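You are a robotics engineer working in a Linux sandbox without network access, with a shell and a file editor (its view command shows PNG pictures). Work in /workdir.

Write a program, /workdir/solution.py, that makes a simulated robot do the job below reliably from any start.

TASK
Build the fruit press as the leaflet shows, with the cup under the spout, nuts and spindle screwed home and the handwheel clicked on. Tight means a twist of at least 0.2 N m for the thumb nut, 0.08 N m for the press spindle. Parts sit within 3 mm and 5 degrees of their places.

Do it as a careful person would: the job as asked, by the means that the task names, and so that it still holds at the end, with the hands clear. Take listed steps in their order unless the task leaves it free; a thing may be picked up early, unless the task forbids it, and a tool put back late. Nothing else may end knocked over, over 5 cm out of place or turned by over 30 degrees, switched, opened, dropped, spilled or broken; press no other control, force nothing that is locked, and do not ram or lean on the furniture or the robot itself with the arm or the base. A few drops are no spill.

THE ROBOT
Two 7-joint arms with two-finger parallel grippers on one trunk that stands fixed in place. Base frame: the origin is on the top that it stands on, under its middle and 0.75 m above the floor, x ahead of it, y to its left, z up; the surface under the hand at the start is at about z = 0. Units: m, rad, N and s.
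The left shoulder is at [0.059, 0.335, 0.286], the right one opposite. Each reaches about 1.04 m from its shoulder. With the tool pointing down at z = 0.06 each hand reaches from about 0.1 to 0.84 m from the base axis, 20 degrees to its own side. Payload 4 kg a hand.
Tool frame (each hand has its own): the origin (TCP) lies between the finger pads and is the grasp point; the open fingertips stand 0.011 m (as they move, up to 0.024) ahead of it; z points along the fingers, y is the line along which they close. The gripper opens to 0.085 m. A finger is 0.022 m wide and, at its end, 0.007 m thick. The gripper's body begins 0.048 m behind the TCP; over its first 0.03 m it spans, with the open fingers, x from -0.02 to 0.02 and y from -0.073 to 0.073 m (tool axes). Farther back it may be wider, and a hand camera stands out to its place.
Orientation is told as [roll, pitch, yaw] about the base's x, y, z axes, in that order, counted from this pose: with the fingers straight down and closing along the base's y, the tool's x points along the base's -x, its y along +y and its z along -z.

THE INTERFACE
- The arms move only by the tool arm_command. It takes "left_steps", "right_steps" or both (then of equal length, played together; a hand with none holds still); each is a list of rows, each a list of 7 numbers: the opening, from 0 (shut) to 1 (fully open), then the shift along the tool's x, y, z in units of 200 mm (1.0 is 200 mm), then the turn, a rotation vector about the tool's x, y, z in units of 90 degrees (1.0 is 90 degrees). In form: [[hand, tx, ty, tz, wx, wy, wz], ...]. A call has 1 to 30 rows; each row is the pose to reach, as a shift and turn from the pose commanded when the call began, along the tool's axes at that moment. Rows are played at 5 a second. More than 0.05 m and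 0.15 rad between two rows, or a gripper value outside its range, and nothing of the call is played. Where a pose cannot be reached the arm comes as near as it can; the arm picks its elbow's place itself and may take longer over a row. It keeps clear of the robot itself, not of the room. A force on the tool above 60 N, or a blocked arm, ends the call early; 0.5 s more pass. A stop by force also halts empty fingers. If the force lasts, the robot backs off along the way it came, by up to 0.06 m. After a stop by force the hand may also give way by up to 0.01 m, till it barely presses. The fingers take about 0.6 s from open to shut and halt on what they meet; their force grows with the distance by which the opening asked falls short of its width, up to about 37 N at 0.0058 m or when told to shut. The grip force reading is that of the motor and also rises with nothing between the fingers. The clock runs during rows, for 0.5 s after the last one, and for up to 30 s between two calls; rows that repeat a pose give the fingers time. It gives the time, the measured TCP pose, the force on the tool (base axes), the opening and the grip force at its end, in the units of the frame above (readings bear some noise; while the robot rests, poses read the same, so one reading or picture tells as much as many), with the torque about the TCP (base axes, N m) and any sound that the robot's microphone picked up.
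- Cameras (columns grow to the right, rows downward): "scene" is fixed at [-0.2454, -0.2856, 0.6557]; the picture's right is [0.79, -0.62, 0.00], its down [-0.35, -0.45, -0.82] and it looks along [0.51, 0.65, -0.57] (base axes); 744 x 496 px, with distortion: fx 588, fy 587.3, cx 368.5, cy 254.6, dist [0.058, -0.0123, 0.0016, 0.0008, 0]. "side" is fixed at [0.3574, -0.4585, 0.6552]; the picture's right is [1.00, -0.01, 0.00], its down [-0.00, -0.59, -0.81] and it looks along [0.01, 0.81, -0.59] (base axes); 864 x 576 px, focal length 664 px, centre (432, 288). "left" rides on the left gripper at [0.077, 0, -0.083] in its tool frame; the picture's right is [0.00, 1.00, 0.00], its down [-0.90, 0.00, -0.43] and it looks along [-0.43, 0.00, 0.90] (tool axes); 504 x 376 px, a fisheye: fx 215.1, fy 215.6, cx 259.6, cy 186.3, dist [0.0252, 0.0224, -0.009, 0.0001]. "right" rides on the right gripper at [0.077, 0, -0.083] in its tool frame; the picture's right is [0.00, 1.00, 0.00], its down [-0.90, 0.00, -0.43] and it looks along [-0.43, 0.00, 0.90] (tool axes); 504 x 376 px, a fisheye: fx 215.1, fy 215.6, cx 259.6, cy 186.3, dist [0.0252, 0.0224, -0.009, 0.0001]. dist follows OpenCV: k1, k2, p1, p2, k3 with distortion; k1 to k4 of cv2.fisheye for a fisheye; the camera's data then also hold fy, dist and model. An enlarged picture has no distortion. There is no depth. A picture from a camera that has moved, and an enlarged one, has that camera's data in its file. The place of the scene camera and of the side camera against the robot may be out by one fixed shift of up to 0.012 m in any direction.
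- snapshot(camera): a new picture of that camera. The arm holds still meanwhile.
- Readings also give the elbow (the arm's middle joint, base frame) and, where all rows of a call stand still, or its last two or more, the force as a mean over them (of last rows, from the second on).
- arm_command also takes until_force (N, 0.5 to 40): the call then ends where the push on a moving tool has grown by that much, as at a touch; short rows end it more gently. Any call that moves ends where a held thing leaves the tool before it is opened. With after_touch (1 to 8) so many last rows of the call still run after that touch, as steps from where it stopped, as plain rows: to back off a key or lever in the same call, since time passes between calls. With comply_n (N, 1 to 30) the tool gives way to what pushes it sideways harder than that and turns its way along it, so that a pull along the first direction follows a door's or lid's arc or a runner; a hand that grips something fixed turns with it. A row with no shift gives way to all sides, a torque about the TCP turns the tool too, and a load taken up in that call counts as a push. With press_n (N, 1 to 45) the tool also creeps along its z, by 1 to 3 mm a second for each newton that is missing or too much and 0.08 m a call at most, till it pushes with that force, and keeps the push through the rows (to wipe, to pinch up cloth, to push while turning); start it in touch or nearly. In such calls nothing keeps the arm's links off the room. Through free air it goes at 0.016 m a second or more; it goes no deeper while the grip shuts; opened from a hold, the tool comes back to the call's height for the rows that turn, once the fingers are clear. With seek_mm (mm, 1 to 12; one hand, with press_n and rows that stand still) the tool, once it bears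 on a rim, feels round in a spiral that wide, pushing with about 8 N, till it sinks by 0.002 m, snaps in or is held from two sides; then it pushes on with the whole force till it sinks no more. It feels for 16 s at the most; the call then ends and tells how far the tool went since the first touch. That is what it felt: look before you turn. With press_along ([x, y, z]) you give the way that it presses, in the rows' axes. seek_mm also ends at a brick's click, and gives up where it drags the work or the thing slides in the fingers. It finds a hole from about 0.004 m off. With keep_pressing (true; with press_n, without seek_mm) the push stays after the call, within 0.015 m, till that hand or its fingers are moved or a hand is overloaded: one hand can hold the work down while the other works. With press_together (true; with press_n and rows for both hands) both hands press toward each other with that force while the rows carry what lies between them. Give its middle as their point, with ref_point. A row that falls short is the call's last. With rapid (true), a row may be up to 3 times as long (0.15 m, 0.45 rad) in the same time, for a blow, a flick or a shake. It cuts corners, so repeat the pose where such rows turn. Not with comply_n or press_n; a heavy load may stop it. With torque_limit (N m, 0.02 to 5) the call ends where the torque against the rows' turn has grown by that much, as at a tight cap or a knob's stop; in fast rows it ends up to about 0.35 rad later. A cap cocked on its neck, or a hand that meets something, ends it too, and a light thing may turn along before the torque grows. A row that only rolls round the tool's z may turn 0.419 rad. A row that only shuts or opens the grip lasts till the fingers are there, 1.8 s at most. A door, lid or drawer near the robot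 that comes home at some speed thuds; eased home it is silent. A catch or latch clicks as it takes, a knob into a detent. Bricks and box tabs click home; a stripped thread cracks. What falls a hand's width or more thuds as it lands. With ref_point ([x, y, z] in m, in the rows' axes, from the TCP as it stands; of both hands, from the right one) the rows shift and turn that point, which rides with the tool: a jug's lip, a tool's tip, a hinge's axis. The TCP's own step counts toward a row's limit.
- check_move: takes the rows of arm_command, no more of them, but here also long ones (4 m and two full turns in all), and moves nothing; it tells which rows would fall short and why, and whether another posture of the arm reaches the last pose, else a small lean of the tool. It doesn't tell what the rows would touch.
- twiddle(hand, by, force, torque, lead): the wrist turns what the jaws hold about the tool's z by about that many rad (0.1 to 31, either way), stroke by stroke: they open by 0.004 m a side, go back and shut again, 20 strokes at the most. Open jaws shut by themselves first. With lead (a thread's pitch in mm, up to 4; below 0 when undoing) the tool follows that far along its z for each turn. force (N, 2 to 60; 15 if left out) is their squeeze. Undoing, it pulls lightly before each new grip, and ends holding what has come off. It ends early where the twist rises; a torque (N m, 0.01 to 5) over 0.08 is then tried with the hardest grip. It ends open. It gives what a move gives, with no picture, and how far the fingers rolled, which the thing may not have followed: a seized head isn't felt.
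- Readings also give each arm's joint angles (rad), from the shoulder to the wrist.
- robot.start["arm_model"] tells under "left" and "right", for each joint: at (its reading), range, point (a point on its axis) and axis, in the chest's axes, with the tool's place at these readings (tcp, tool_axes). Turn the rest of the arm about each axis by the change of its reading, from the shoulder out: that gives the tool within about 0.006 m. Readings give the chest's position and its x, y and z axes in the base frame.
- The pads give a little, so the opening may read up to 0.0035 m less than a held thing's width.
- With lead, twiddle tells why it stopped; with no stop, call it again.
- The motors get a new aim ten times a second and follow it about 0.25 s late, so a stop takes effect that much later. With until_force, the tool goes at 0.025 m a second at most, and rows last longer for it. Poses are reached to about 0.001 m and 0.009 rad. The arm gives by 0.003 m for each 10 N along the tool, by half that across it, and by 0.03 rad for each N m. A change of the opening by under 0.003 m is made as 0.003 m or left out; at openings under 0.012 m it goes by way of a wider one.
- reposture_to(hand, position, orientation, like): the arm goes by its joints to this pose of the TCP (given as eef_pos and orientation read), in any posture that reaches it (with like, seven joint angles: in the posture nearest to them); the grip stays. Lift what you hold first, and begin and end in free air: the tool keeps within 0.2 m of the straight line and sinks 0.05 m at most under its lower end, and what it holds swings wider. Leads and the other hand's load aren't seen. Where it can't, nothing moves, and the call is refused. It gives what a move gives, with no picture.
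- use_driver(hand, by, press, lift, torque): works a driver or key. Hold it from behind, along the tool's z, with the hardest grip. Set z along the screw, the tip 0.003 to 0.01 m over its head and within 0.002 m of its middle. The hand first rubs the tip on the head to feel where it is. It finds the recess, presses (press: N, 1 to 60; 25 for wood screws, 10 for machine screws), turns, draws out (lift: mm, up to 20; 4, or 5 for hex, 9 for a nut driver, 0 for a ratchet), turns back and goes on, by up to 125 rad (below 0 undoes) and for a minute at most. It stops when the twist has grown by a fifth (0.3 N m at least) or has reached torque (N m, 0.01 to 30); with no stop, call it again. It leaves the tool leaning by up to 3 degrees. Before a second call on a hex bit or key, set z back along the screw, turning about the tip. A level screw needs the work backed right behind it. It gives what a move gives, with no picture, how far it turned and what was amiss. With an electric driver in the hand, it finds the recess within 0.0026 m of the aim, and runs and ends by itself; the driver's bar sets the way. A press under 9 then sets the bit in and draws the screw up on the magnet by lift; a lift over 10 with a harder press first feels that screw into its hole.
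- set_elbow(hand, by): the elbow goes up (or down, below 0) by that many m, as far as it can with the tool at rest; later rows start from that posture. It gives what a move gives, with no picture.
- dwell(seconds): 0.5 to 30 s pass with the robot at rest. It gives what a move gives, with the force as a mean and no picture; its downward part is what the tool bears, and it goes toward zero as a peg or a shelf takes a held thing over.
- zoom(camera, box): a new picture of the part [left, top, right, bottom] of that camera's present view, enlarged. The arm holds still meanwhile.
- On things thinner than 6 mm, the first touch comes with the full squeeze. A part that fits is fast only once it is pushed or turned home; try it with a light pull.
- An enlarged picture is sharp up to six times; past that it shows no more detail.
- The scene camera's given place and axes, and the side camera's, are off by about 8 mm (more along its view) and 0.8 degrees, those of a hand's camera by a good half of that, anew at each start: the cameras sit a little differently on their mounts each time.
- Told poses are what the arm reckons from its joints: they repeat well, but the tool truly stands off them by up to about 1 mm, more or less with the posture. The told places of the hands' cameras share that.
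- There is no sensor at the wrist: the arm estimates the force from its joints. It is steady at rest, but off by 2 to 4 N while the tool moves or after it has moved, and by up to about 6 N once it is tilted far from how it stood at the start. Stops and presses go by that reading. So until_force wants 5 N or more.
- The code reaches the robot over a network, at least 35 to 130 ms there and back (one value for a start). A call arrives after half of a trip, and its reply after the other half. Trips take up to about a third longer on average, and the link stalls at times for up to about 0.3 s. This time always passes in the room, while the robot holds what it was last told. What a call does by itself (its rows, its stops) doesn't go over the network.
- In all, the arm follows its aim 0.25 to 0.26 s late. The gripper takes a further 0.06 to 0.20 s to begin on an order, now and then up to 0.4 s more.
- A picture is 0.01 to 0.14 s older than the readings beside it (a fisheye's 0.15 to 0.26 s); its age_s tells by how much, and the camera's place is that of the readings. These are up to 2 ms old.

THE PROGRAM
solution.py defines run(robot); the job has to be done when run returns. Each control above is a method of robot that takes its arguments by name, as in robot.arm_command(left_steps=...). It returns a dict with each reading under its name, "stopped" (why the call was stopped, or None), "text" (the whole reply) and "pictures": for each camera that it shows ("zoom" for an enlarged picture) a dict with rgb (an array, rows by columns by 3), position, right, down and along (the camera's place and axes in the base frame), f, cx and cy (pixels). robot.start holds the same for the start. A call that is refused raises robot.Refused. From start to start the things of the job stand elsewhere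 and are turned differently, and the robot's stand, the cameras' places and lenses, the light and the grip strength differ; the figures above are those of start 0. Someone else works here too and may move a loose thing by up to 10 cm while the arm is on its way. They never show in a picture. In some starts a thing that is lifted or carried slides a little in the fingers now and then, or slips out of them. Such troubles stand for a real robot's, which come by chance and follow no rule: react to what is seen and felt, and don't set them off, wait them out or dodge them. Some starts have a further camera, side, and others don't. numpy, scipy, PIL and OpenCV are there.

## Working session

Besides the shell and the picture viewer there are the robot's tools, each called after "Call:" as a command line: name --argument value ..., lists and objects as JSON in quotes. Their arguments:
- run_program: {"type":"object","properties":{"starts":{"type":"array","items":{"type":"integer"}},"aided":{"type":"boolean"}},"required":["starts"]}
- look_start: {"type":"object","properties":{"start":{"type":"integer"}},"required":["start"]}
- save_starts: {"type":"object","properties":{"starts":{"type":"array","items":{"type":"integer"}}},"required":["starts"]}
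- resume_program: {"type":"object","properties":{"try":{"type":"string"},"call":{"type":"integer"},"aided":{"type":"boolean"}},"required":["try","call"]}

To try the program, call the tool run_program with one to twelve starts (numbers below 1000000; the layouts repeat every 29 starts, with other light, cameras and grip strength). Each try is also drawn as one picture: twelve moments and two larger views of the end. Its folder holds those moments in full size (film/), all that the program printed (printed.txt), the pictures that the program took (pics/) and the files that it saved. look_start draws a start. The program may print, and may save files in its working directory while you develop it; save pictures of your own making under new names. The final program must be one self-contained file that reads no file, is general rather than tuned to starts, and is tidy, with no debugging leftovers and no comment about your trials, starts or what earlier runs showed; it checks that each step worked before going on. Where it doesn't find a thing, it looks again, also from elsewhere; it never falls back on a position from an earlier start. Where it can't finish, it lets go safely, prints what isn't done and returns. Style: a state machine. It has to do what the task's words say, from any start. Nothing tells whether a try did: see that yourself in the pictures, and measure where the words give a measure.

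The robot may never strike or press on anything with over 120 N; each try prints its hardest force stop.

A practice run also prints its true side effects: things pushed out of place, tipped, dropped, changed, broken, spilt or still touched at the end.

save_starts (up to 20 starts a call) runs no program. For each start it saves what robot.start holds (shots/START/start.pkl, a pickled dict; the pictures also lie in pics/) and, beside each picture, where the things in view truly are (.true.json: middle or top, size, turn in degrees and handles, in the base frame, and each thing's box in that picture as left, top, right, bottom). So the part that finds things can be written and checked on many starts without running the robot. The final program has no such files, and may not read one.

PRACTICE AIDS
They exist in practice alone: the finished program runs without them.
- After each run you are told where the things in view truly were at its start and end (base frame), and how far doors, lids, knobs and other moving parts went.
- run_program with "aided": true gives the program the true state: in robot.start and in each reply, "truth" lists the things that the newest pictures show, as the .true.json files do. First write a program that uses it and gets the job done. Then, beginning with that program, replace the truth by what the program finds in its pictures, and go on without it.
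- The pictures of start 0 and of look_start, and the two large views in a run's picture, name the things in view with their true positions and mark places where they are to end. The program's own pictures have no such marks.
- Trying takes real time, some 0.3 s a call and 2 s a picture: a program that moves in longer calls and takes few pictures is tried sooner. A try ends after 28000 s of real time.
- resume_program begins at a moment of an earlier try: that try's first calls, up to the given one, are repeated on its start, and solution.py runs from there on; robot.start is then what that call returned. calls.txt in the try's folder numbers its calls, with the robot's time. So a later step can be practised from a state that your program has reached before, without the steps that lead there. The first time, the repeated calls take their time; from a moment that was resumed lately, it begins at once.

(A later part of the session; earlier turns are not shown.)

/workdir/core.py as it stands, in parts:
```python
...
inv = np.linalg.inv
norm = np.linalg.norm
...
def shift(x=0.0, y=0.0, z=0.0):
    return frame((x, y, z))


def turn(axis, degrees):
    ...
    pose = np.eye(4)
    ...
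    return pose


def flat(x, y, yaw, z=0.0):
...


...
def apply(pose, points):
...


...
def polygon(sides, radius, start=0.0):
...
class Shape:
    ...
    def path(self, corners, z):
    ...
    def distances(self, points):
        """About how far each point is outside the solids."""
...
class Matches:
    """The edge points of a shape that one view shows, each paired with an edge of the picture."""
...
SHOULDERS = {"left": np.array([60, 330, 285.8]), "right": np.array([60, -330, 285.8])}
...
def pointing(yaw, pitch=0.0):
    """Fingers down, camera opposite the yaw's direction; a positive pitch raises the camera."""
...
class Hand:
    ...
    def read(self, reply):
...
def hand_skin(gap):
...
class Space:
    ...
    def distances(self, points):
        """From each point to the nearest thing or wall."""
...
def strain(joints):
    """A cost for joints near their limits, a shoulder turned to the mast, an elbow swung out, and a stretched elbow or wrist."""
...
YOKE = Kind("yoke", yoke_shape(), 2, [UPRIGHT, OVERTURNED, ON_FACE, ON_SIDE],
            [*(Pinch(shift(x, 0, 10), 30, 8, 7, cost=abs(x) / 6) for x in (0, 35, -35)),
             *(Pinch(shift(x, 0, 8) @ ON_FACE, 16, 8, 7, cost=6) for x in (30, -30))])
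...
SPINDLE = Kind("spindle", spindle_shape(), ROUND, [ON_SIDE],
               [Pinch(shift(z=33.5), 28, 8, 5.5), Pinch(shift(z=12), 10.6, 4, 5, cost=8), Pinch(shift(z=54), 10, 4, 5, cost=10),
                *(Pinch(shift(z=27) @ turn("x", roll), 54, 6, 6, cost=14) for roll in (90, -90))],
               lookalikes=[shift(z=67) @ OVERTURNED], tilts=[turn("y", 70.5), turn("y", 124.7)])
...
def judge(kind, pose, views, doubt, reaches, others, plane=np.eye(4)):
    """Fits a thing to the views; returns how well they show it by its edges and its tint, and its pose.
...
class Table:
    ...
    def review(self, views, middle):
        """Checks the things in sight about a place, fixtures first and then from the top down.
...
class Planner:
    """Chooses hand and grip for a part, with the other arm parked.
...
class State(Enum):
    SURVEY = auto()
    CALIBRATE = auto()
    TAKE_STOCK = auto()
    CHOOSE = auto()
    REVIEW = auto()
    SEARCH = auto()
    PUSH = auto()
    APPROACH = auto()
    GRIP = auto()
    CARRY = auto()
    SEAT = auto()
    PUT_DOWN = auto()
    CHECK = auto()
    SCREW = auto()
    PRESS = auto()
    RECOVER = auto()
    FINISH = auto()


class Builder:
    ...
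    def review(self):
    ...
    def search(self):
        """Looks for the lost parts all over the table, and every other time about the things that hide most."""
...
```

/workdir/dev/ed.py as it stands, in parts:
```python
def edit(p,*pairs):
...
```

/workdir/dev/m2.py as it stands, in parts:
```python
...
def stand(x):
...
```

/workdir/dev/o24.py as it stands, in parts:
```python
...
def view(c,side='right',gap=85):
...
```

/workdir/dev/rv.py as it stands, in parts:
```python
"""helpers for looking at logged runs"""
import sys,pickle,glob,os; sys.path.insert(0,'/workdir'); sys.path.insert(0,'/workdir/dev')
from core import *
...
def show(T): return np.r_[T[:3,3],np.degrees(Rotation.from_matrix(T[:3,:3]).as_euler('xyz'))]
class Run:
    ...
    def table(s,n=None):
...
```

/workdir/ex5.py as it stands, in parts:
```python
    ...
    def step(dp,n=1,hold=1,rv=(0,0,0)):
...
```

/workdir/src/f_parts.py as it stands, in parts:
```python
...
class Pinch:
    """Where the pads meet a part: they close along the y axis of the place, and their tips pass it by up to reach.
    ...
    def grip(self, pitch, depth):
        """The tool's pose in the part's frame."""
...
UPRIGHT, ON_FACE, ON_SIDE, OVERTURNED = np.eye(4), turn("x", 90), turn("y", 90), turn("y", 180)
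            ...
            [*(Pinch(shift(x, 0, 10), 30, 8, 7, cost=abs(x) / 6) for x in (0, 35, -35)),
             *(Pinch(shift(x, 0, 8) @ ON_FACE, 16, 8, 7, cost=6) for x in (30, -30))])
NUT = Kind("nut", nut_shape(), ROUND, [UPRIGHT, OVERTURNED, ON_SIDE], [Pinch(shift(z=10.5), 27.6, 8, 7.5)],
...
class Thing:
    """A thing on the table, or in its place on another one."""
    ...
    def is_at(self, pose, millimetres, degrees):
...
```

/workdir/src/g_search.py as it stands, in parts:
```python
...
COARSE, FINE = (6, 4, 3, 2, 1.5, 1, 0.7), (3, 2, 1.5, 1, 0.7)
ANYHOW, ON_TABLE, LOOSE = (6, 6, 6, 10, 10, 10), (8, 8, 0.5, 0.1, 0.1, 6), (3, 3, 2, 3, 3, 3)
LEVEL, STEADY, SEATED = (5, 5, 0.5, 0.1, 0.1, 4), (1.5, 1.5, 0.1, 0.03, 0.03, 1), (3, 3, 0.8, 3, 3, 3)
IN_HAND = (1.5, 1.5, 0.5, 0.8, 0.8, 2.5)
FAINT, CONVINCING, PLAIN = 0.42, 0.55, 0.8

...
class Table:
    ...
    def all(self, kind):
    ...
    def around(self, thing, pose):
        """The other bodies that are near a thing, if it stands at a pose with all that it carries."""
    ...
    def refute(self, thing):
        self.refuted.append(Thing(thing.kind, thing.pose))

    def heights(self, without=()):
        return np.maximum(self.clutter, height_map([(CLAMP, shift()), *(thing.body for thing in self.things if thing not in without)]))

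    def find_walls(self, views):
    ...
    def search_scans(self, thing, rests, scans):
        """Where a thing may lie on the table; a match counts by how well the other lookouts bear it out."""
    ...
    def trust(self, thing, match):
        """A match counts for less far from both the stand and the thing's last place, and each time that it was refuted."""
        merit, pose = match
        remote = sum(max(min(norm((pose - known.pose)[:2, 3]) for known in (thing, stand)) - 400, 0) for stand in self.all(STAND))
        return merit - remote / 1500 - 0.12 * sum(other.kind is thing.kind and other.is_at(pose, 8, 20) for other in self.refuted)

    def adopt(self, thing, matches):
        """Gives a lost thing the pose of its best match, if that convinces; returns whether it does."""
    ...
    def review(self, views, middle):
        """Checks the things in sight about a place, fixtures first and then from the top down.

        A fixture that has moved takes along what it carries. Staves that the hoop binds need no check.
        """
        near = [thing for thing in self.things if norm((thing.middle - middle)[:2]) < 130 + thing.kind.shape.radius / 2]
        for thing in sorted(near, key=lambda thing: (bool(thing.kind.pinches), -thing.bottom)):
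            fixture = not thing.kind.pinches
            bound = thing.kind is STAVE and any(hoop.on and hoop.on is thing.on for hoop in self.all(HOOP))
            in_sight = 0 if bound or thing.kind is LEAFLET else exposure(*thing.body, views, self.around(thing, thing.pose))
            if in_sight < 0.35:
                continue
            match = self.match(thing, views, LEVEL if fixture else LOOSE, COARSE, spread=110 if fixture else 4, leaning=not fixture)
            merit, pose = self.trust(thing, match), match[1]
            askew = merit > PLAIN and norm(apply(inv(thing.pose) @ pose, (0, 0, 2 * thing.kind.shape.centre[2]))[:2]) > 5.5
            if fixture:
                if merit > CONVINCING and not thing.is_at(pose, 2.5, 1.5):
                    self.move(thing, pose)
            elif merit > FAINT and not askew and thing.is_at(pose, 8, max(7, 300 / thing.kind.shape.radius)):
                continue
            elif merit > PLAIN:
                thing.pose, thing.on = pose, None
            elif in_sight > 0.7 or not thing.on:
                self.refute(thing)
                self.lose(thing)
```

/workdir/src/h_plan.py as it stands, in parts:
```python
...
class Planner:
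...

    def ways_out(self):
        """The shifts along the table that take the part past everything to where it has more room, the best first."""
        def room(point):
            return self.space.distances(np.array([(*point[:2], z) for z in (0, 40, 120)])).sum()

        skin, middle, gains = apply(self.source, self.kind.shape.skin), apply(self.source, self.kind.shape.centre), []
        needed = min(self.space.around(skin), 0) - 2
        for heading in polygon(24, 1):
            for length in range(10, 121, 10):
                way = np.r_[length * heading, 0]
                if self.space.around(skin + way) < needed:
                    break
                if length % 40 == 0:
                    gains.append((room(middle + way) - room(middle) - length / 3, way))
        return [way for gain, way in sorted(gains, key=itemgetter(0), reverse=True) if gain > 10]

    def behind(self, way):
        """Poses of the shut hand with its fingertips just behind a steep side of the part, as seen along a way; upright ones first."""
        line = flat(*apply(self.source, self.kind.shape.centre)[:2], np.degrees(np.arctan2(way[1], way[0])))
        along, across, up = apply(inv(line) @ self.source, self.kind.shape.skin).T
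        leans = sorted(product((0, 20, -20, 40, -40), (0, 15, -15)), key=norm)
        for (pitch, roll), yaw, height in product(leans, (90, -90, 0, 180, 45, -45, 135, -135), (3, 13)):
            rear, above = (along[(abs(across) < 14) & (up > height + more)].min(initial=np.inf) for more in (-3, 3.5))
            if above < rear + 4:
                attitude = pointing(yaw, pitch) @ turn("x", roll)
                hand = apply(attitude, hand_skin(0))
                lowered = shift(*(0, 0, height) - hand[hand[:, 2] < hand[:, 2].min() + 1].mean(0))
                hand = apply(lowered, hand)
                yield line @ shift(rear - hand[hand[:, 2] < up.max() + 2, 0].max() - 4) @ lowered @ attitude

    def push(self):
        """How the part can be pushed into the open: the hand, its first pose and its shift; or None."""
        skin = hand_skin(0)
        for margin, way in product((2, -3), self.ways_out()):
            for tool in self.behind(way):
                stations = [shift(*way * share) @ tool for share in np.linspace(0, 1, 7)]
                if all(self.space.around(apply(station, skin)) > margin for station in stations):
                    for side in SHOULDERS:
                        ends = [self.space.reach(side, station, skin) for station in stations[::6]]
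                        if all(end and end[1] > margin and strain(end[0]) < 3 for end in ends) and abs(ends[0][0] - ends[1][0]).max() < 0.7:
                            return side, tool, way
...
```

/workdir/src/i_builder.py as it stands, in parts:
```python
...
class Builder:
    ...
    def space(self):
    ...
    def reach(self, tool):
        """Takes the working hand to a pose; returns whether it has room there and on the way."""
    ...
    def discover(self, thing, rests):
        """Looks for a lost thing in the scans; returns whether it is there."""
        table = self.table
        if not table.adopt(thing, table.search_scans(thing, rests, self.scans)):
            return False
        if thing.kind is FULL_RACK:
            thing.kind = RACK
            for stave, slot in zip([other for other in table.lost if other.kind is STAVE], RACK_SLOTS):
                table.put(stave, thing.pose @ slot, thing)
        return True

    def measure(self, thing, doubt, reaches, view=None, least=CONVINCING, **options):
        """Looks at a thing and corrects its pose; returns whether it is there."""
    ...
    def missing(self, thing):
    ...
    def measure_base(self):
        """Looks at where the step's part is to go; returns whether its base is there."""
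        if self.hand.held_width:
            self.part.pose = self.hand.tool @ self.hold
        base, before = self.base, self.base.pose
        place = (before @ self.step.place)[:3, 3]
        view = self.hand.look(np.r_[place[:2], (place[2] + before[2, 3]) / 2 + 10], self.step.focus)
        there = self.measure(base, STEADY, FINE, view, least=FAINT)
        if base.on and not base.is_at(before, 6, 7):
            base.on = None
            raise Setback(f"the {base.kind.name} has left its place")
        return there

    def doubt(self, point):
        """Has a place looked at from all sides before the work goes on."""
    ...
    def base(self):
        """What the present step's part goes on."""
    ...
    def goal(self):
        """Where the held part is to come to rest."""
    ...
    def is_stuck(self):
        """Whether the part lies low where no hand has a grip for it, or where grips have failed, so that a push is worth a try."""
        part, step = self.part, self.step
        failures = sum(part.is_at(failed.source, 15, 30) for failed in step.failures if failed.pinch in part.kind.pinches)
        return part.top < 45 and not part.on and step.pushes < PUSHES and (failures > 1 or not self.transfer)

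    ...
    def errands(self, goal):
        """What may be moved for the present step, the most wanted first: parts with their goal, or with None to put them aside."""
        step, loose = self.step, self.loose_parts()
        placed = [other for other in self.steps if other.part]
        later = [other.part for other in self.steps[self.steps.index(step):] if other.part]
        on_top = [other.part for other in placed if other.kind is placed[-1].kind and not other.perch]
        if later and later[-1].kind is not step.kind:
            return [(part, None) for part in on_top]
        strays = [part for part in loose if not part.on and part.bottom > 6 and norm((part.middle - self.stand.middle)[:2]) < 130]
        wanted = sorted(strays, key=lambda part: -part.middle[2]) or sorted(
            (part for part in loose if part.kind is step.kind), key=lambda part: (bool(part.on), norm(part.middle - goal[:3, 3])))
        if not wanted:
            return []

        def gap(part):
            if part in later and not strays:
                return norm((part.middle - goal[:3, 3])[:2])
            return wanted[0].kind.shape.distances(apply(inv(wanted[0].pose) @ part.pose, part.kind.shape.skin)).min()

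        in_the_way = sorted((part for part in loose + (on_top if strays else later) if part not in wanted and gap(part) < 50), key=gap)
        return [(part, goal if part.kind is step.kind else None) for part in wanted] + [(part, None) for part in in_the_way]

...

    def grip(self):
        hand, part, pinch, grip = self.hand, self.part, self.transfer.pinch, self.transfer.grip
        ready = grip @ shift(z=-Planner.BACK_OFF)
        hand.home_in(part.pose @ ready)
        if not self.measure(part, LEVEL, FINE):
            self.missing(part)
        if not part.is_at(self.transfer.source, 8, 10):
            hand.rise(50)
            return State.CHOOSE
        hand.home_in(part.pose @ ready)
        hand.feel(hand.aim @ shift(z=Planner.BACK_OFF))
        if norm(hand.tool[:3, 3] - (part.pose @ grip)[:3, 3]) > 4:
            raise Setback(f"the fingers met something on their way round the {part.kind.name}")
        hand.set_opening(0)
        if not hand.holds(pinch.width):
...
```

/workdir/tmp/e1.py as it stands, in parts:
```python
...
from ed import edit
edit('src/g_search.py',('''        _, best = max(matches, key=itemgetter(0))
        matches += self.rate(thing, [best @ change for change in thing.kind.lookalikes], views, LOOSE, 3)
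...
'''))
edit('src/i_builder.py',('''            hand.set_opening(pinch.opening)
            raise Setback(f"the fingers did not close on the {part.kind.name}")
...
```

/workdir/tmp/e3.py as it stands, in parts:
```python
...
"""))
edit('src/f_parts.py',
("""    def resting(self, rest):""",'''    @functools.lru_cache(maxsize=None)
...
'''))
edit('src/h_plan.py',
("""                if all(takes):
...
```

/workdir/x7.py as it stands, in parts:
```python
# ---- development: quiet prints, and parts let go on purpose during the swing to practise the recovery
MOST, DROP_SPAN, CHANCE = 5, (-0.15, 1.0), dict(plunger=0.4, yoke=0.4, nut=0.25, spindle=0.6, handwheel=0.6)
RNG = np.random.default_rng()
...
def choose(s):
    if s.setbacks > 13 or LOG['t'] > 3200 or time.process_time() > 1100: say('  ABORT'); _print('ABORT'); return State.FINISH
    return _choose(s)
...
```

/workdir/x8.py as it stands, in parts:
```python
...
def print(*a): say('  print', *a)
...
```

```bash
cd /workdir; ls runs/*/log.txt | wc -l; python3 - <<'E'
import re,glob,numpy as np
for f in sorted(glob.glob('runs/0[34]*/log.txt')):
    if int(f[5:8])<36 or int(f[5:8]) in (45,46): continue
    for l in open(f):
        m=re.search(r'v(\d+) many (hoop|pan|cup|yoke|plunger|stave) \w+ ([\d.-]+) (\(.*?\))? ?d \[([^\]]*)\] -> \[([^\]]*)\]',l)
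        if m:
            d=np.array(m[5].split(),float); p=np.array(m[6].split(),float)
            if 0.6<float(m[3])<=0.8 and np.linalg.norm(d[:2])>3.5 and p[2]>50: print(f[5:-8],m[1],m[2],m[3],m[4],d,p[:3])
E
awk '/1135 c592/{f=1} f' runs/047_start93/log.txt | grep "stand\|yoke [OF]" | head -22 | cut -c1-170
```

```text
145
036_start61 236 pan 0.77 None [-2.9  3.   0.8  2.7  3.7 -1. ] [358.5 -10.3  60.8]
036_start68 145 stave 0.80 None [ 3.3  3.1  2.3  2.9 -1.5  0.7] [385.5  22.3  66.2]
038_start103 260 plunger 0.70 None [ 7.1  4.  -1.9  4.4 -2.7  0. ] [419.9  21.9  74. ]
041_start16 84 stave 0.76 (0.76 0.77 of 5) [-0.3 -6.  -0.3 -5.1  0.2  4.6] [426.5  64.1  64. ]
041_start16 134 stave 0.80 None [-0.7 -3.9 -0.4 -2.7  1.4  1. ] [424.3  68.8  63.5]
047_start93 199 hoop 0.72 (0.52 0.72 of 5) [-6.8 -1.8 -1.1  0.3  0.3  1.1] [405.8  33.  119.9]
047_start93 293 hoop 0.68 (0.50 0.68 of 4) [-5.2 -1.9 -3.7 -1.6 -3.4  1.1] [404.4  32.2 117.3]
047_start97 191 yoke 0.67 (0.67 0.68 of 5) [ 3.5  1.2 -0.7 -1.6 -0.1  2.7] [419.4  12.5 165.3]
047_start97 194 yoke 0.67 (0.67 0.67 of 4) [ 3.4  1.2 -0.7 -0.1  0.   2.7] [419.4  12.5 165.3]
047_start97 203 yoke 0.65 (0.65 0.66 of 4) [ 3.2  1.6  0.1 -0.1  0.   2.9] [419.8  12.8 166.1]
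047_start97 206 yoke 0.65 (0.65 0.67 of 5) [ 3.3  1.4 -0.7 -0.  -0.1  2.9] [419.6  12.6 165.3]
[1135 c592 cpu269]   v164 many stand OK 0.88  d [ 1.   1.2  0.7  0.  -0.  -0.6] -> [ 401.1   28.7    0.8    0.    -0.  -178.7]
[1135 c592 cpu269]   v164 many yoke OK 0.84  d [ 1.6  0.7 -0.3 -0.5 -0.  -0.1] -> [190.2  60.3  22.9 179.2  -4.6  79.6]
[1177 c598 cpu304]   v165 measure yoke OK 0.73 (0.73 0.73 of 1) d [ 0.6  0.1 -0.   0.  -0.   0. ] -> [190.7  62.2   6.8  -0.8  -4.7  79.6]
[1186 c604 cpu304]   v166 measure yoke OK 0.72 (0.72 0.74 of 3) d [ 0.3 -0.4 -0.  -0.  -0.  -0.1] -> [191.2  62.4   6.8  -0.8  -4.7  79.5]
[1198 c613 cpu305]   v167 held yoke OK 0.77 (0.71 0.77 of 11) d [-0.1 -0.1  0.5  0.  -0.2  0.1] -> [191.6  62.3  42.7  -1.2  -4.8  79.5]
[1203 c616 cpu306]   v168 base stand OK 0.95  d [ 0.8 -1.4  0.  -0.  -0.   0.2] -> [ 401.2   31.4    0.    -0.    -0.  -177.9]
[1203 c617 cpu306]   v169 held yoke OK 0.80 (0.80 0.78 of 11) d [-0.8 -0.1 -1.2 -0.  -1.4 -0. ] -> [402.2  29.7 236.4  -0.1  -1.2  91.9]
[1211 c623 cpu306]   v170 base stand OK 0.82  d [ 0.8 -0.   0.   0.  -0.  -0. ] -> [ 400.4   31.4    0.    -0.    -0.  -178. ]
[1211 c624 cpu307]   v171 held yoke OK 0.75 (0.75 0.79 of 11) d [-0.5 -0.1 -1.1 -0.  -0.1  0. ] -> [400.9  31.8 208.6   0.4   1.2  91.9]
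[1218 c630 cpu308]   v172 held yoke OK 0.74 (0.74 0.78 of 11) d [-0.4 -0.1 -0.9 -0.   0.   0. ] -> [400.1  31.8 212.8  -0.    0.2  91.9]
[1220 c632 cpu308]   v173 base stand OK 0.82  d [ 0.1  0.2  0.   0.  -0.   0. ] -> [ 400.3   31.2    0.    -0.    -0.  -177.9]
[1220 c633 cpu308]   v174 held yoke OK 0.76 (0.76 0.75 of 11) d [-0.8 -0.1 -1.8  0.  -0.7 -0. ] -> [400.6  30.8 207.2   0.   -0.7  91.9]
[1239 c643 cpu309]   v175 measure yoke OK 0.67 (0.67 0.78 of 6) d [ 0.2  0.1 -0.2 -0.1 -0.  -0. ] -> [401.   28.  165.8  -0.1   0.6  91.2]
[1257 c651 cpu311]   v178 many stand OK 0.90  d [-0.3  1.8 -0.9 -0.   0.1 -0.5] -> [ 400.7   29.4   -0.9   -0.     0.1 -178.4]
[1257 c651 cpu313]   v178 many yoke OK 0.74 (0.74 0.74 of 7) d [ 0.4 -0.2 -1.2 -0.7 -0.4  0.1] -> [401.2  28.4 164.6  -0.8   0.2  91.3]
[1271 c656 cpu315]   v179 measure yoke OK 0.68 (0.68 0.68 of 2) d [ 0.2  0.3 -0.1 -0.   0.   0.1] -> [400.7  28.2 165.7  -0.1   0.6  91.3]
[1278 c662 cpu315]   v180 measure yoke OK 0.68 (0.68 0.68 of 1) d [ 0.4 -0.4 -0.   0.  -0.  -0. ] -> [401.1  28.6 165.7  -0.1   0.6  91.2]
[1290 c671 cpu316]   v181 held yoke OK 0.81 (0.73 0.81 of 11) d [-0.5 -0.1 -2.4 -0.  -2.5  0.2] -> [401.1  27.6 210.4   0.1  -1.8  91.3]
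[1290 c672 cpu317]   v182 held yoke OK 0.80 (0.80 0.80 of 11) d [-0.1  0.   0.1 -0.  -0.1 -0.1] -> [401.1  27.5 210.6   0.   -1.9  91.2]
[1293 c674 cpu317]   v183 base stand OK 0.83  d [-0.8  0.6  0.  -0.   0.  -0.1] -> [ 401.1   30.6    0.    -0.    -0.  -178.1]
[1293 c675 cpu318]   v184 held yoke OK 0.78 (0.78 0.78 of 11) d [-0.1  0.1  0.2 -0.  -0.1 -0.2] -> [400.4  31.3 238.7   0.1  -0.2  91.9]
[1301 c681 cpu318]   v185 base stand OK 0.82  d [ 0.7 -0.7  0.   0.  -0.   0.2] -> [ 400.4   31.3    0.1   -0.    -0.  -177.9]
```

```bash
cd /workdir; export OMP_NUM_THREADS=1; awk '/INJECT/{f=1} f' runs/047_start93/log.txt | grep "yoke [OF]\|adopt" | head -24 | cut -c1-170; grep -n "def yoke_shape" -A10 src/b_shapes.py; python3 dev/rv.py 047_start93 r135 137 141 165 167 175
```

```text
[755 c482 cpu138]   adopt True yoke 0.88 [ 223.7   59.2   22.9 -178.3   -4.3   81.5] next ['0.77', '0.77']
[791 c485 cpu153]   v137 measure yoke OK 0.59 (0.59 0.61 of 6) d [-0.7 -0.7 -0.  -0.  -0.   0.1] -> [ 222.9   58.6   22.8 -178.3   -4.3   81.4]
[801 c491 cpu154]   v138 measure yoke FAIL 0.19 (0.19 0.18 of 2) d [-1.4  0.1 -0.3 -0.   0.   0.3] -> [ 222.8   57.3   23.  -178.3   -4.3   81.1]
[825 c500 cpu156]   v141 many yoke OK 0.92  d [ 0.4  0.8  0.1  0.5 -0.  -0.1] -> [ 223.8   58.9   22.7 -177.8   -4.3   81.5]
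[849 c503 cpu172]   v142 measure yoke OK 0.74 (0.74 0.74 of 6) d [-0.4  0.4 -0.2  0.  -0.  -0.1] -> [ 223.3   58.2   22.9 -178.3   -4.3   81.6]
[858 c509 cpu172]   v143 measure yoke FAIL 0.26 (0.26 0.26 of 2) d [-0.7  0.1 -0.1  0.  -0.  -0.2] -> [ 223.3   57.5   23.  -178.3   -4.3   81.8]
[882 c520 cpu174]   v146 many yoke OK 0.84  d [ 1.1  0.6  0.5  1.2 -0.   0.2] -> [ 224.    59.2   22.5 -177.    -4.2   81.4]
[945 c537 cpu192]   v149 many yoke FAIL 0.36 (0.36 0.39 of 5) d [ 3.2  1.9  0.7 -1.6  0.5 -1.2] -> [ 185.7   61.3   22.5 -179.9   -4.8   82.8]
[945 c537 cpu221]   adopt True yoke 0.86 [ 190.3   60.7   22.4 -179.7    4.7 -100.5] next ['0.74', '0.74']
[986 c543 cpu234]   v150 measure yoke OK 0.87  d [-0.6 -0.4 -0.2 -0.  -0.   0.2] -> [189.9  60.2  22.5 179.7  -4.6  79.3]
[990 c545 cpu235]   v151 measure yoke FAIL 0.33 (0.33 0.33 of 5) d [-0.1 -0.1 -0.2  0.  -0.  -0.2] -> [189.8  60.1  22.7 179.7  -4.6  79.5]
[1016 c554 cpu237]   v154 many yoke OK 0.83  d [ 0.3  0.4 -0.5 -0.9  0.2 -0.2] -> [190.3  60.4  23.  178.8  -4.8  79.6]
[1036 c557 cpu250]   v155 measure yoke OK 0.59 (0.59 0.60 of 6) d [-0.3 -0.5  0.1  0.   0.  -0.3] -> [189.4  60.   22.4 179.7  -4.7  79.6]
[1045 c563 cpu250]   v156 measure yoke FAIL 0.16 (0.16 0.19 of 2) d [-1.4  0.1 -0.4 -0.   0.   0.1] -> [189.2  58.6  22.7 179.7  -4.7  79.5]
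[1078 c574 cpu253]   v159 many yoke OK 0.85  d [ 1.   1.  -0.5 -0.4 -0.1  0.1] -> [190.5  60.8  23.  179.3  -4.6  79.6]
[1097 c577 cpu267]   v160 measure yoke OK 0.78 (0.78 0.78 of 6) d [-1.1  0.1 -0.2 -0.  -0.   0.2] -> [189.3  58.9  22.5 179.7  -4.6  79.4]
[1106 c583 cpu267]   v161 measure yoke FAIL 0.27 (0.27 0.27 of 3) d [ 0.2  0.1 -0.1  0.  -0.  -0.3] -> [189.4  59.1  22.7 179.7  -4.6  79.7]
[1135 c592 cpu269]   v164 many yoke OK 0.84  d [ 1.6  0.7 -0.3 -0.5 -0.  -0.1] -> [190.2  60.3  22.9 179.2  -4.6  79.6]
[1135 c592 cpu303]   adopt True yoke 0.85 [ 190.1   60.4   22.9 -179.4    4.6 -100.4] next ['0.73', '0.72']
[1177 c598 cpu304]   v165 measure yoke OK 0.73 (0.73 0.73 of 1) d [ 0.6  0.1 -0.   0.  -0.   0. ] -> [190.7  62.2   6.8  -0.8  -4.7  79.6]
[1186 c604 cpu304]   v166 measure yoke OK 0.72 (0.72 0.74 of 3) d [ 0.3 -0.4 -0.  -0.  -0.  -0.1] -> [191.2  62.4   6.8  -0.8  -4.7  79.5]
[1198 c613 cpu305]   v167 held yoke OK 0.77 (0.71 0.77 of 11) d [-0.1 -0.1  0.5  0.  -0.2  0.1] -> [191.6  62.3  42.7  -1.2  -4.8  79.5]
[1203 c617 cpu306]   v169 held yoke OK 0.80 (0.80 0.78 of 11) d [-0.8 -0.1 -1.2 -0.  -1.4 -0. ] -> [402.2  29.7 236.4  -0.1  -1.2  91.9]
[1211 c624 cpu307]   v171 held yoke OK 0.75 (0.75 0.79 of 11) d [-0.5 -0.1 -1.1 -0.  -0.1  0. ] -> [400.9  31.8 208.6   0.4   1.2  91.9]
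196:def yoke_shape():
197-    shape = Shape("green", trim="brass").block(rectangle(-99, 99, -15, 15), 0, 16).ring(13, 20).ring(6.75, 20).rod(13, 16, 20)
198-    for z in (0, 16):
199-        shape.ring(4.7, z, (POST_Y, 0)).ring(4.7, z, (-POST_Y, 0))
200-    return shape
201-
202-
203-def holder_shape():
204-    return Shape().ring(26, 30).ring(7.4, 30).ring(26, 0).rod(26, 0, 30)
205-
206-
```

View /workdir/tmp/m.png

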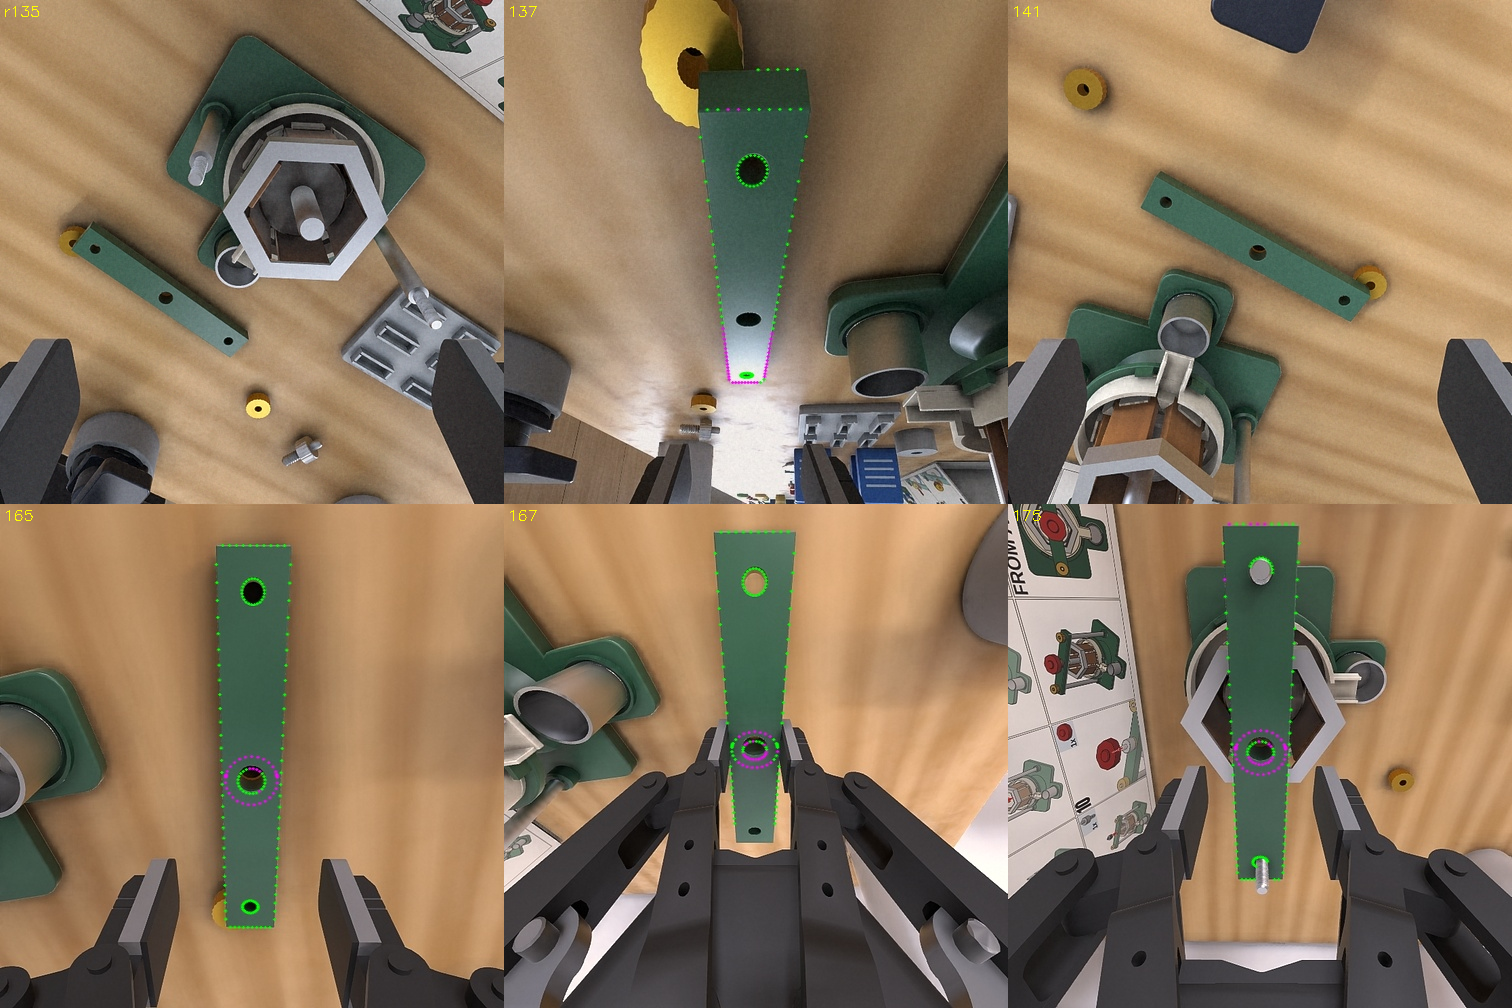

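```bash
cd /workdir; export OMP_NUM_THREADS=1 OPENCV_FOR_THREADS_NUM=1; cp -r src tmp/src_047
python3 - <<'E'
import sys; sys.path.insert(0,'dev')
from ed import edit
edit('src/f_parts.py',('''             *(Pinch(shift(x, 0, 8) @ ON_FACE, 16, 8, 7, cost=6) for x in (30, -30))])''','''             *(Pinch(shift(x, 0, 8) @ ON_FACE, 16, 8, 7, cost=6) for x in (30, -30))],
            lookalikes=[shift(z=16) @ OVERTURNED])'''))
edit('src/g_search.py',
('FAINT, CONVINCING, PLAIN = 0.42, 0.55, 0.8','FAINT, CONVINCING, FAIR, PLAIN = 0.42, 0.55, 0.68, 0.8'),
('''        self.refuted.append(Thing(thing.kind, thing.pose))
''','''        self.refuted.append(Thing(thing.kind, thing.pose))

    def refutations(self, kind, pose):
        return sum(other.kind is kind and other.is_at(pose, 8, 20) for other in self.refuted)
'''),
('0.12 * sum(other.kind is thing.kind and other.is_at(pose, 8, 20) for other in self.refuted)','0.12 * self.refutations(thing.kind, pose)'),
('''            match = self.match(thing, views, LEVEL if fixture else LOOSE, COARSE, spread=110 if fixture else 4, leaning=not fixture)
''','''            spread = 110 if fixture else 4 if thing.on else 12
            match = self.match(thing, views, LEVEL if fixture else LOOSE, COARSE, spread=spread, leaning=not fixture)
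'''),
('askew = merit > PLAIN and','askew = merit > (FAIR if thing.on else PLAIN) and'),
('''            elif merit > PLAIN:
''','''            elif merit > PLAIN or askew:
'''))
edit('src/h_plan.py',(('    def ways_out(self):',None),'''    def ways_out(self):
        """The shifts along the table that take the part past everything to where it has more room, the best first."""
        def room(point):
            return self.space.distances(np.array([(*point[:2], z) for z in (0, 40, 120)])).sum()

        def overlap(way):
            return (self.space.distances(apply(self.source, self.kind.shape.skin) + way) <= 0).mean()

        middle, gains = apply(self.source, self.kind.shape.centre), []
        for heading in polygon(24, 1):
            for length in range(10, 121, 10):
                way = np.r_[length * heading, 0]
                if overlap(way) > overlap(0) + 0.05:
                    break
                if length % 40 == 0:
                    gains.append((room(middle + way) - room(middle) - length / 3, way))
        return [way for gain, way in sorted(gains, key=itemgetter(0), reverse=True) if gain > 10]

    def behind(self, way):
        """Poses of the shut hand with its fingertips just behind a steep side of the part, as seen along a way; upright ones first."""
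        line = flat(*apply(self.source, self.kind.shape.centre)[:2], np.degrees(np.arctan2(way[1], way[0])))
        along, across, up = apply(inv(line) @ self.source, self.kind.shape.skin).T
        spots = []
        for aside, height in product((0, 8, -8), (3, 13)):
            rear, above = (along[(abs(across - aside) < 14) & (up > height + more)].min(initial=np.inf) for more in (-3, 3.5))
            if above < rear + 4:
                spots.append((rear - 4, aside, height))
        for (pitch, roll), yaw in product(sorted(product(range(-40, 41, 10), range(-30, 31, 10)), key=norm), range(90, 450, 15)):
            attitude = pointing(yaw, pitch) @ turn("x", roll)
            hand = apply(attitude, hand_skin(0))
            tip = hand[hand[:, 2] < hand[:, 2].min() + 1].mean(0)
            for x, y, z in spots:
                front = hand[hand[:, 2] - tip[2] + z < up.max() + 2, 0].max()
                yield line @ shift(x - front, y - tip[1], z - tip[2]) @ attitude

    def push(self):
        """How the part can be pushed into the open: the hand, its first pose and its shift; or None."""
        skin = hand_skin(0)
        for margin, way in product((2, -3), self.ways_out()[:6]):
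            for tool in self.behind(way):
                if all(self.space.around(apply(tool, skin) + way * sixths / 6) > margin for sixths in range(7)):
                    for side in SHOULDERS:
                        ends = [self.space.reach(side, end, skin) for end in (tool, shift(*way) @ tool)]
                        if all(end and end[1] > margin and strain(end[0]) < 3 for end in ends) and abs(ends[0][0] - ends[1][0]).max() < 0.7:
                            return side, tool, way
        return None
'''))
edit('src/i_builder.py',
('''        table = self.table
        if not table.adopt(thing, table.search_scans(thing, rests, self.scans)):
            return False
''','''        table = self.table
        matches = table.search_scans(thing, rests, self.scans)
        if not table.adopt(thing, matches):
            for match in matches:
                if self.surveyed and table.trust(thing, match) > FAINT:
                    self.doubt(apply(match[1], thing.kind.shape.centre))
            return False
'''),
('"""Looks for a lost thing in the scans; returns whether it is there."""','"""Looks for a lost thing in the scans; returns whether it is there. Faint matches get a closer look later."""'),
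('''        """Looks at where the step's part is to go; returns whether its base is there."""''','''        """Looks at where the step's part is to go; returns whether its base is there, which it is taken to be if the hand hides it."""'''),
('''        there = self.measure(base, STEADY''','''        if len(Matches(view, *base.body, 1, [view.gripper, *self.table.around(base, before)]).points) < 16:
            return True
        there = self.measure(base, STEADY'''),
('return part.top < 45 and not part.on','return part.bottom < 12 and not part.on'),
('''        if later and later[-1].kind is not step.kind:
            return [(part, None) for part in on_top]
        strays = [part for part in loose if not part.on and part.bottom > 6 and norm((part.middle - self.stand.middle)[:2]) < 130]
        wanted = sorted(strays, key=lambda part: -part.middle[2]) or sorted(
            (part for part in loose if part.kind is step.kind), key=lambda part: (bool(part.on), norm(part.middle - goal[:3, 3])))
''','''        strays = [part for part in loose if not part.on and part.bottom > 6 and norm((part.middle - self.stand.middle)[:2]) < 130]
        strays.sort(key=lambda part: -part.middle[2])
        if later and later[-1].kind is not step.kind:
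            return [(part, None) for part in strays + on_top if part.kind is not step.kind]
        wanted = strays or sorted(
            (part for part in loose if part.kind is step.kind), key=lambda part: (bool(part.on), norm(part.middle - goal[:3, 3])))
'''),
('''    def grip(self):
        hand,''','''    def grip(self):
        """Glare can spoil the close look, so a part that it has missed before is taken as the approach saw it."""
        hand,'''),
('''        if not self.measure(part, LEVEL, FINE):
            self.missing(part)
        if not part.is_at(self.transfer.source, 8, 10)''','''        if not self.measure(part, LEVEL, FINE) and not self.table.refutations(part.kind, part.pose):
            self.missing(part)
        if not part.is_at(self.transfer.source, 8, 10)'''),
)
E
python3 build.py src_run.py; time python3 dev/dg.py 047_start24:233 047_start91:243 047_start84:138 047_start71:248 044_start79:247 044_start80:272
```

```text
2213 lines
047_start24:233: PUSH handwheel right [511.   4.  40. 170. -20. 150.] [  -0. -120.    0.] 24s; handwheel r 28 w55 17/54 RELAY 28s; handwheel r 15 w55 30/60 29s
047_start91:243: PUSH handwheel right [517.  36.  40. 170. -20. 150.] [  -0. -120.    0.] 36s; handwheel l 40 w55 16/54 RELAY 51s; handwheel l 14 w55 42/48 51s
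047_start84:138: PUSH plunger left [293. -73.  38. 150.   0.  90.] [ 40. -69.   0.] 12s; plunger l 30 w18 2/3 RELAY 14s; plunger l 26 w18 51/60 15s 15s
047_start71:248: SETBACK; SETBACK; spindle r 44 w54 15/0 RELAY 63s; spindle l 11 w28 42/48 63s
044_start79:247: PUSH handwheel left [469. 367.  39. 180.  20. -60.] [ -0. -80.   0.] 19s; handwheel r 29 w55 18/54 RELAY 30s; handwheel l 12 w55 54/36 30s
044_start80:272: PUSH handwheel left [503.  63.  39. 180. -20. 180.] [ -0. -80.   0.] 34s; PUSH handwheel left [ 517.  -18.   39. -170.   10.  -60.] [ -60. -104.    0.] 47s; handwheel l 28 w55 47/42 RELAY 49s; handwheel r 13 w55 42/48 50s
real	2m12.507s
user	3m58.628s
sys	0m0.281s
```

```bash
cd /workdir; export OMP_NUM_THREADS=1 OPENCV_FOR_THREADS_NUM=1
cat > dev/o47.py <<'E'
import sys,re,time; sys.path.insert(0,'/workdir/dev')
from rv import *
R=Run('047_start71'); tb=R.table(248); p=tb.all(SPINDLE)[0]; P=Planner(tb,p); print([w[:2].round().tolist() for w in P.ways_out()])
sk=apply(p.pose,SPINDLE.shape.skin); print(len(sk),[(P.space.distances(sk+(0,l,0))<=0).mean().round(2) for l in range(0,121,10)])
R=Run('047_start93'); tb=R.table(165); y=tb.all(YOKE)[0]; m,q=tb.match(y,[R.view(165)],LEVEL,COARSE,lookalikes=True); print('overturned?',m,show(q))
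tb=R.table(199); V=[R.view(n) for n in (197,198,199)]; tb.review(V,np.array([403,29,90.])); print([(t.kind.name,bool(t.on)) for t in tb.things if t.kind.pinches],[t.kind.name for t in tb.lost])
worst=[]
for d in sorted(glob.glob('runs/04[47]*')):
    L=open(d+'/log.txt').read().split('\n'); R=Run(d)
    for a,l in zip(L,L[1:]):
        m=re.search(r'v(\d+) measure yoke',l)
        if m and 'APPROACH' in a:
            n=int(m[1]); tb=R.table(n); y=tb.all(YOKE)[0]; v=R.view(n); m0,q=tb.match(y,[v],LEVEL,COARSE)
            m1,_=judge(YOKE,q@YOKE.lookalikes[0],[v],LEVEL,COARSE,tb.around(y,q)); worst.append((round(m0-m1,2),round(m0,2),round(q[2,2]),d[-11:],n))
print(len(worst),*[str(w).replace('np.float64','') for w in sorted(worst)[:14]],sep='\n')
E
python3 dev/o47.py
```

```text
[]
220 [np.float64(0.0), np.float64(0.0), np.float64(0.0), np.float64(0.0), np.float64(0.0), np.float64(0.0), np.float64(0.0), np.float64(0.0), np.float64(0.0), np.float64(0.0), np.float64(0.0), np.float64(0.0), np.float64(0.0)]
overturned? 0.893125 [ 190.26   61.06   22.77 -179.19    4.66 -100.42]
[('pan', True), ('stave', True), ('stave', True), ('stave', True), ('stave', True), ('stave', True), ('stave', True), ('hoop', False), ('plunger', True), ('cup', True), ('handwheel', False), ('nut', False), ('nut', False), ('spindle', False)] ['yoke']
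41
((-0.21), (0.69), 1, '047_start93', 179)
((-0.17), (0.73), 1, '047_start93', 165)
((-0.15), (0.68), 1, '047_start93', 194)
((0.01), (0.91), 1, '044_start85', 133)
((0.02), (0.88), 1, '047_start79', 145)
((0.02), (0.89), 1, '044_start79', 140)
((0.03), (0.97), 1, '044_start84', 131)
((0.04), (0.94), 1, '044_start81', 132)
((0.04), (0.98), 1, '044_start82', 159)
((0.04), (0.98), 1, '047_start80', 143)
((0.05), (0.95), 1, '044_start78', 131)
((0.05), (0.95), 1, '044_start83', 139)
((0.05), (0.95), 1, '047_start93', 131)
((0.05), (0.96), 1, '044_start83', 133)
```

```bash
cd /workdir; export OMP_NUM_THREADS=1 OPENCV_FOR_THREADS_NUM=1
python3 - <<'E'
import sys; sys.path.insert(0,'dev')
from ed import edit
edit('src/f_parts.py',('''for x in (30, -30))],
            lookalikes=[shift(z=16) @ OVERTURNED])''','''for x in (30, -30))])'''))
edit('src/h_plan.py',('- length / 3, way))','- length / 6, way))'),('if gain > 10]','if gain > 0]'))
E
python3 build.py src_run.py; time python3 dev/dg.py 047_start24:233 047_start71:248 044_start76:216 044_start80:272; python3 dev/rv.py 047_start76 r139 r140 r141 r146 r147 r148; cp runs/047_start76/film/11*.png tmp/m2.png; grep -n "v1[45][0-9]\|views" runs/047_start76/log.txt | sed -n '1,12p' | cut -c1-120
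```

```text
2212 lines
047_start24:233: PUSH handwheel right [511.   4.  40. 170. -20. 150.] [  -0. -120.    0.] 26s; handwheel r 28 w55 17/54 RELAY 31s; handwheel r 15 w55 30/60 31s
047_start71:248: PUSH spindle left [ 446.   75.   40. -170.  -20. -150.] [ 0. 80.  0.] 29s; spindle r 43 w54 3/3 RELAY 56s; spindle l 11 w28 42/48 57s
044_start76:216: SETBACK; SETBACK; SETBACK; SETBACK; SETBACK; spindle l 29 w10.6 25/6 RELAY 269s; spindle l 11 w28 42/48 270s
044_start80:272: PUSH handwheel left [ 512.  -29.   37.  170.    0. -150.] [ 0. 40.  0.] 32s; PUSH handwheel left [513.  10.  37. 180.   0.  45.] [ 0. 80.  0.] 56s; PUSH handwheel left [517.  95.  39. 170.  10.  60.] [-60. 104.   0.] 69s; handwheel r 28 w55 47/42 RELAY 75s; handwheel l 12 w55 54/36 75s
176:[638 c395 cpu120]   views [125, 126, 127]
218:[734 c449 cpu127]   views [139, 140, 141]
219:[734 c449 cpu128]   v141 many stand OK 0.90  d [ 0.8 -0.4  0.5 -0.1 -0.1 -0.5] -> [381.8 475.3   0.5  -0.1  -0.1 172
220:[734 c449 cpu128]   v141 many hoop OK 0.98  d [ 0.2 -0.3 -0.1 -0.1 -0.1 -0.2] -> [381.6 475.6 120.9  -0.1  -0.1 173.
221:[734 c449 cpu128]   v141 many pan OK 0.94  d [ 0.3 -0.  -0.1  0.   0.1  0.1] -> [381.4 475.3  59.9   0.    0.1 173.6
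226:[778 c454 cpu162]   v142 measure plunger FAIL 0.25  d [-2.1  4.8 -0.2 -0.   0.   0. ] -> [ 441.9  469.   210.2 -178.
232:[804 c464 cpu163]   views [143, 144, 145]
233:[804 c464 cpu164]   v145 many stand OK 0.86  d [ 0.4 -0.1  0.  -0.   0.1 -0.3] -> [382.2 475.    0.   -0.    0.1 173
234:[804 c464 cpu165]   v145 many plunger FAIL 0.25 (0.25 0.33 of 4) d [ 0.3  1.3  0.8 -0.1 -0.8  0. ] -> [ 446.1  468.9
235:[804 c464 cpu165]   v145 many hoop OK 0.98  d [ 0.3 -0.1 -0.1  0.  -0.2 -0.2] -> [381.4 475.4 120.9   0.   -0.2 173.
236:[804 c464 cpu165]   v145 many pan OK 0.89  d [0.3 0.2 0.  0.3 0.1 0.1] -> [381.4 475.1  60.1   0.3   0.1 173.6]
247:[919 c531 cpu205]   views [188, 189, 190]
real	5m2.011s
user	7m13.041s
sys	0m0.259s
```

```bash
cd /workdir; export OMP_NUM_THREADS=1 OPENCV_FOR_THREADS_NUM=1
python3 - <<'E'
import sys; sys.path.insert(0,'dev')
from ed import edit
edit('src/h_plan.py',('for margin, way in product((2, -3), self.ways_out()[:6]):','for way, margin in product(self.ways_out()[:6], (2, -3)):'))
edit('x7.py',('dict(plunger=0.4, yoke=0.4, nut=0.25, spindle=0.6, handwheel=0.6)','dict(plunger=0.25, yoke=0.3, nut=0.15, spindle=0.5, handwheel=0.8)'),('MOST, DROP_SPAN, CHANCE = 5, (-0.15, 1.0)','MOST, DROP_SPAN, CHANCE = 4, (0.1, 1.0)'),('time.process_time() > 1100','time.process_time() > 900'))
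E
python3 build.py src_run.py; time python3 dev/dg.py 047_start91:243 044_start80:272; python3 build.py x2.py x7.py
```

```text
2212 lines
047_start91:243: PUSH handwheel right [517.  36.  40. 170. -20. 150.] [  -0. -120.    0.] 19s; handwheel l 40 w55 16/54 RELAY 33s; handwheel l 14 w55 42/48 34s
044_start80:272: PUSH handwheel left [503.  63.  39. 180. -20. 180.] [  -0. -120.    0.] 18s; handwheel l 44 w55 47/42 RELAY 33s; handwheel l 12 w55 54/36 33s
2212 lines
real	0m34.454s
user	1m7.347s
sys	0m0.224s
```

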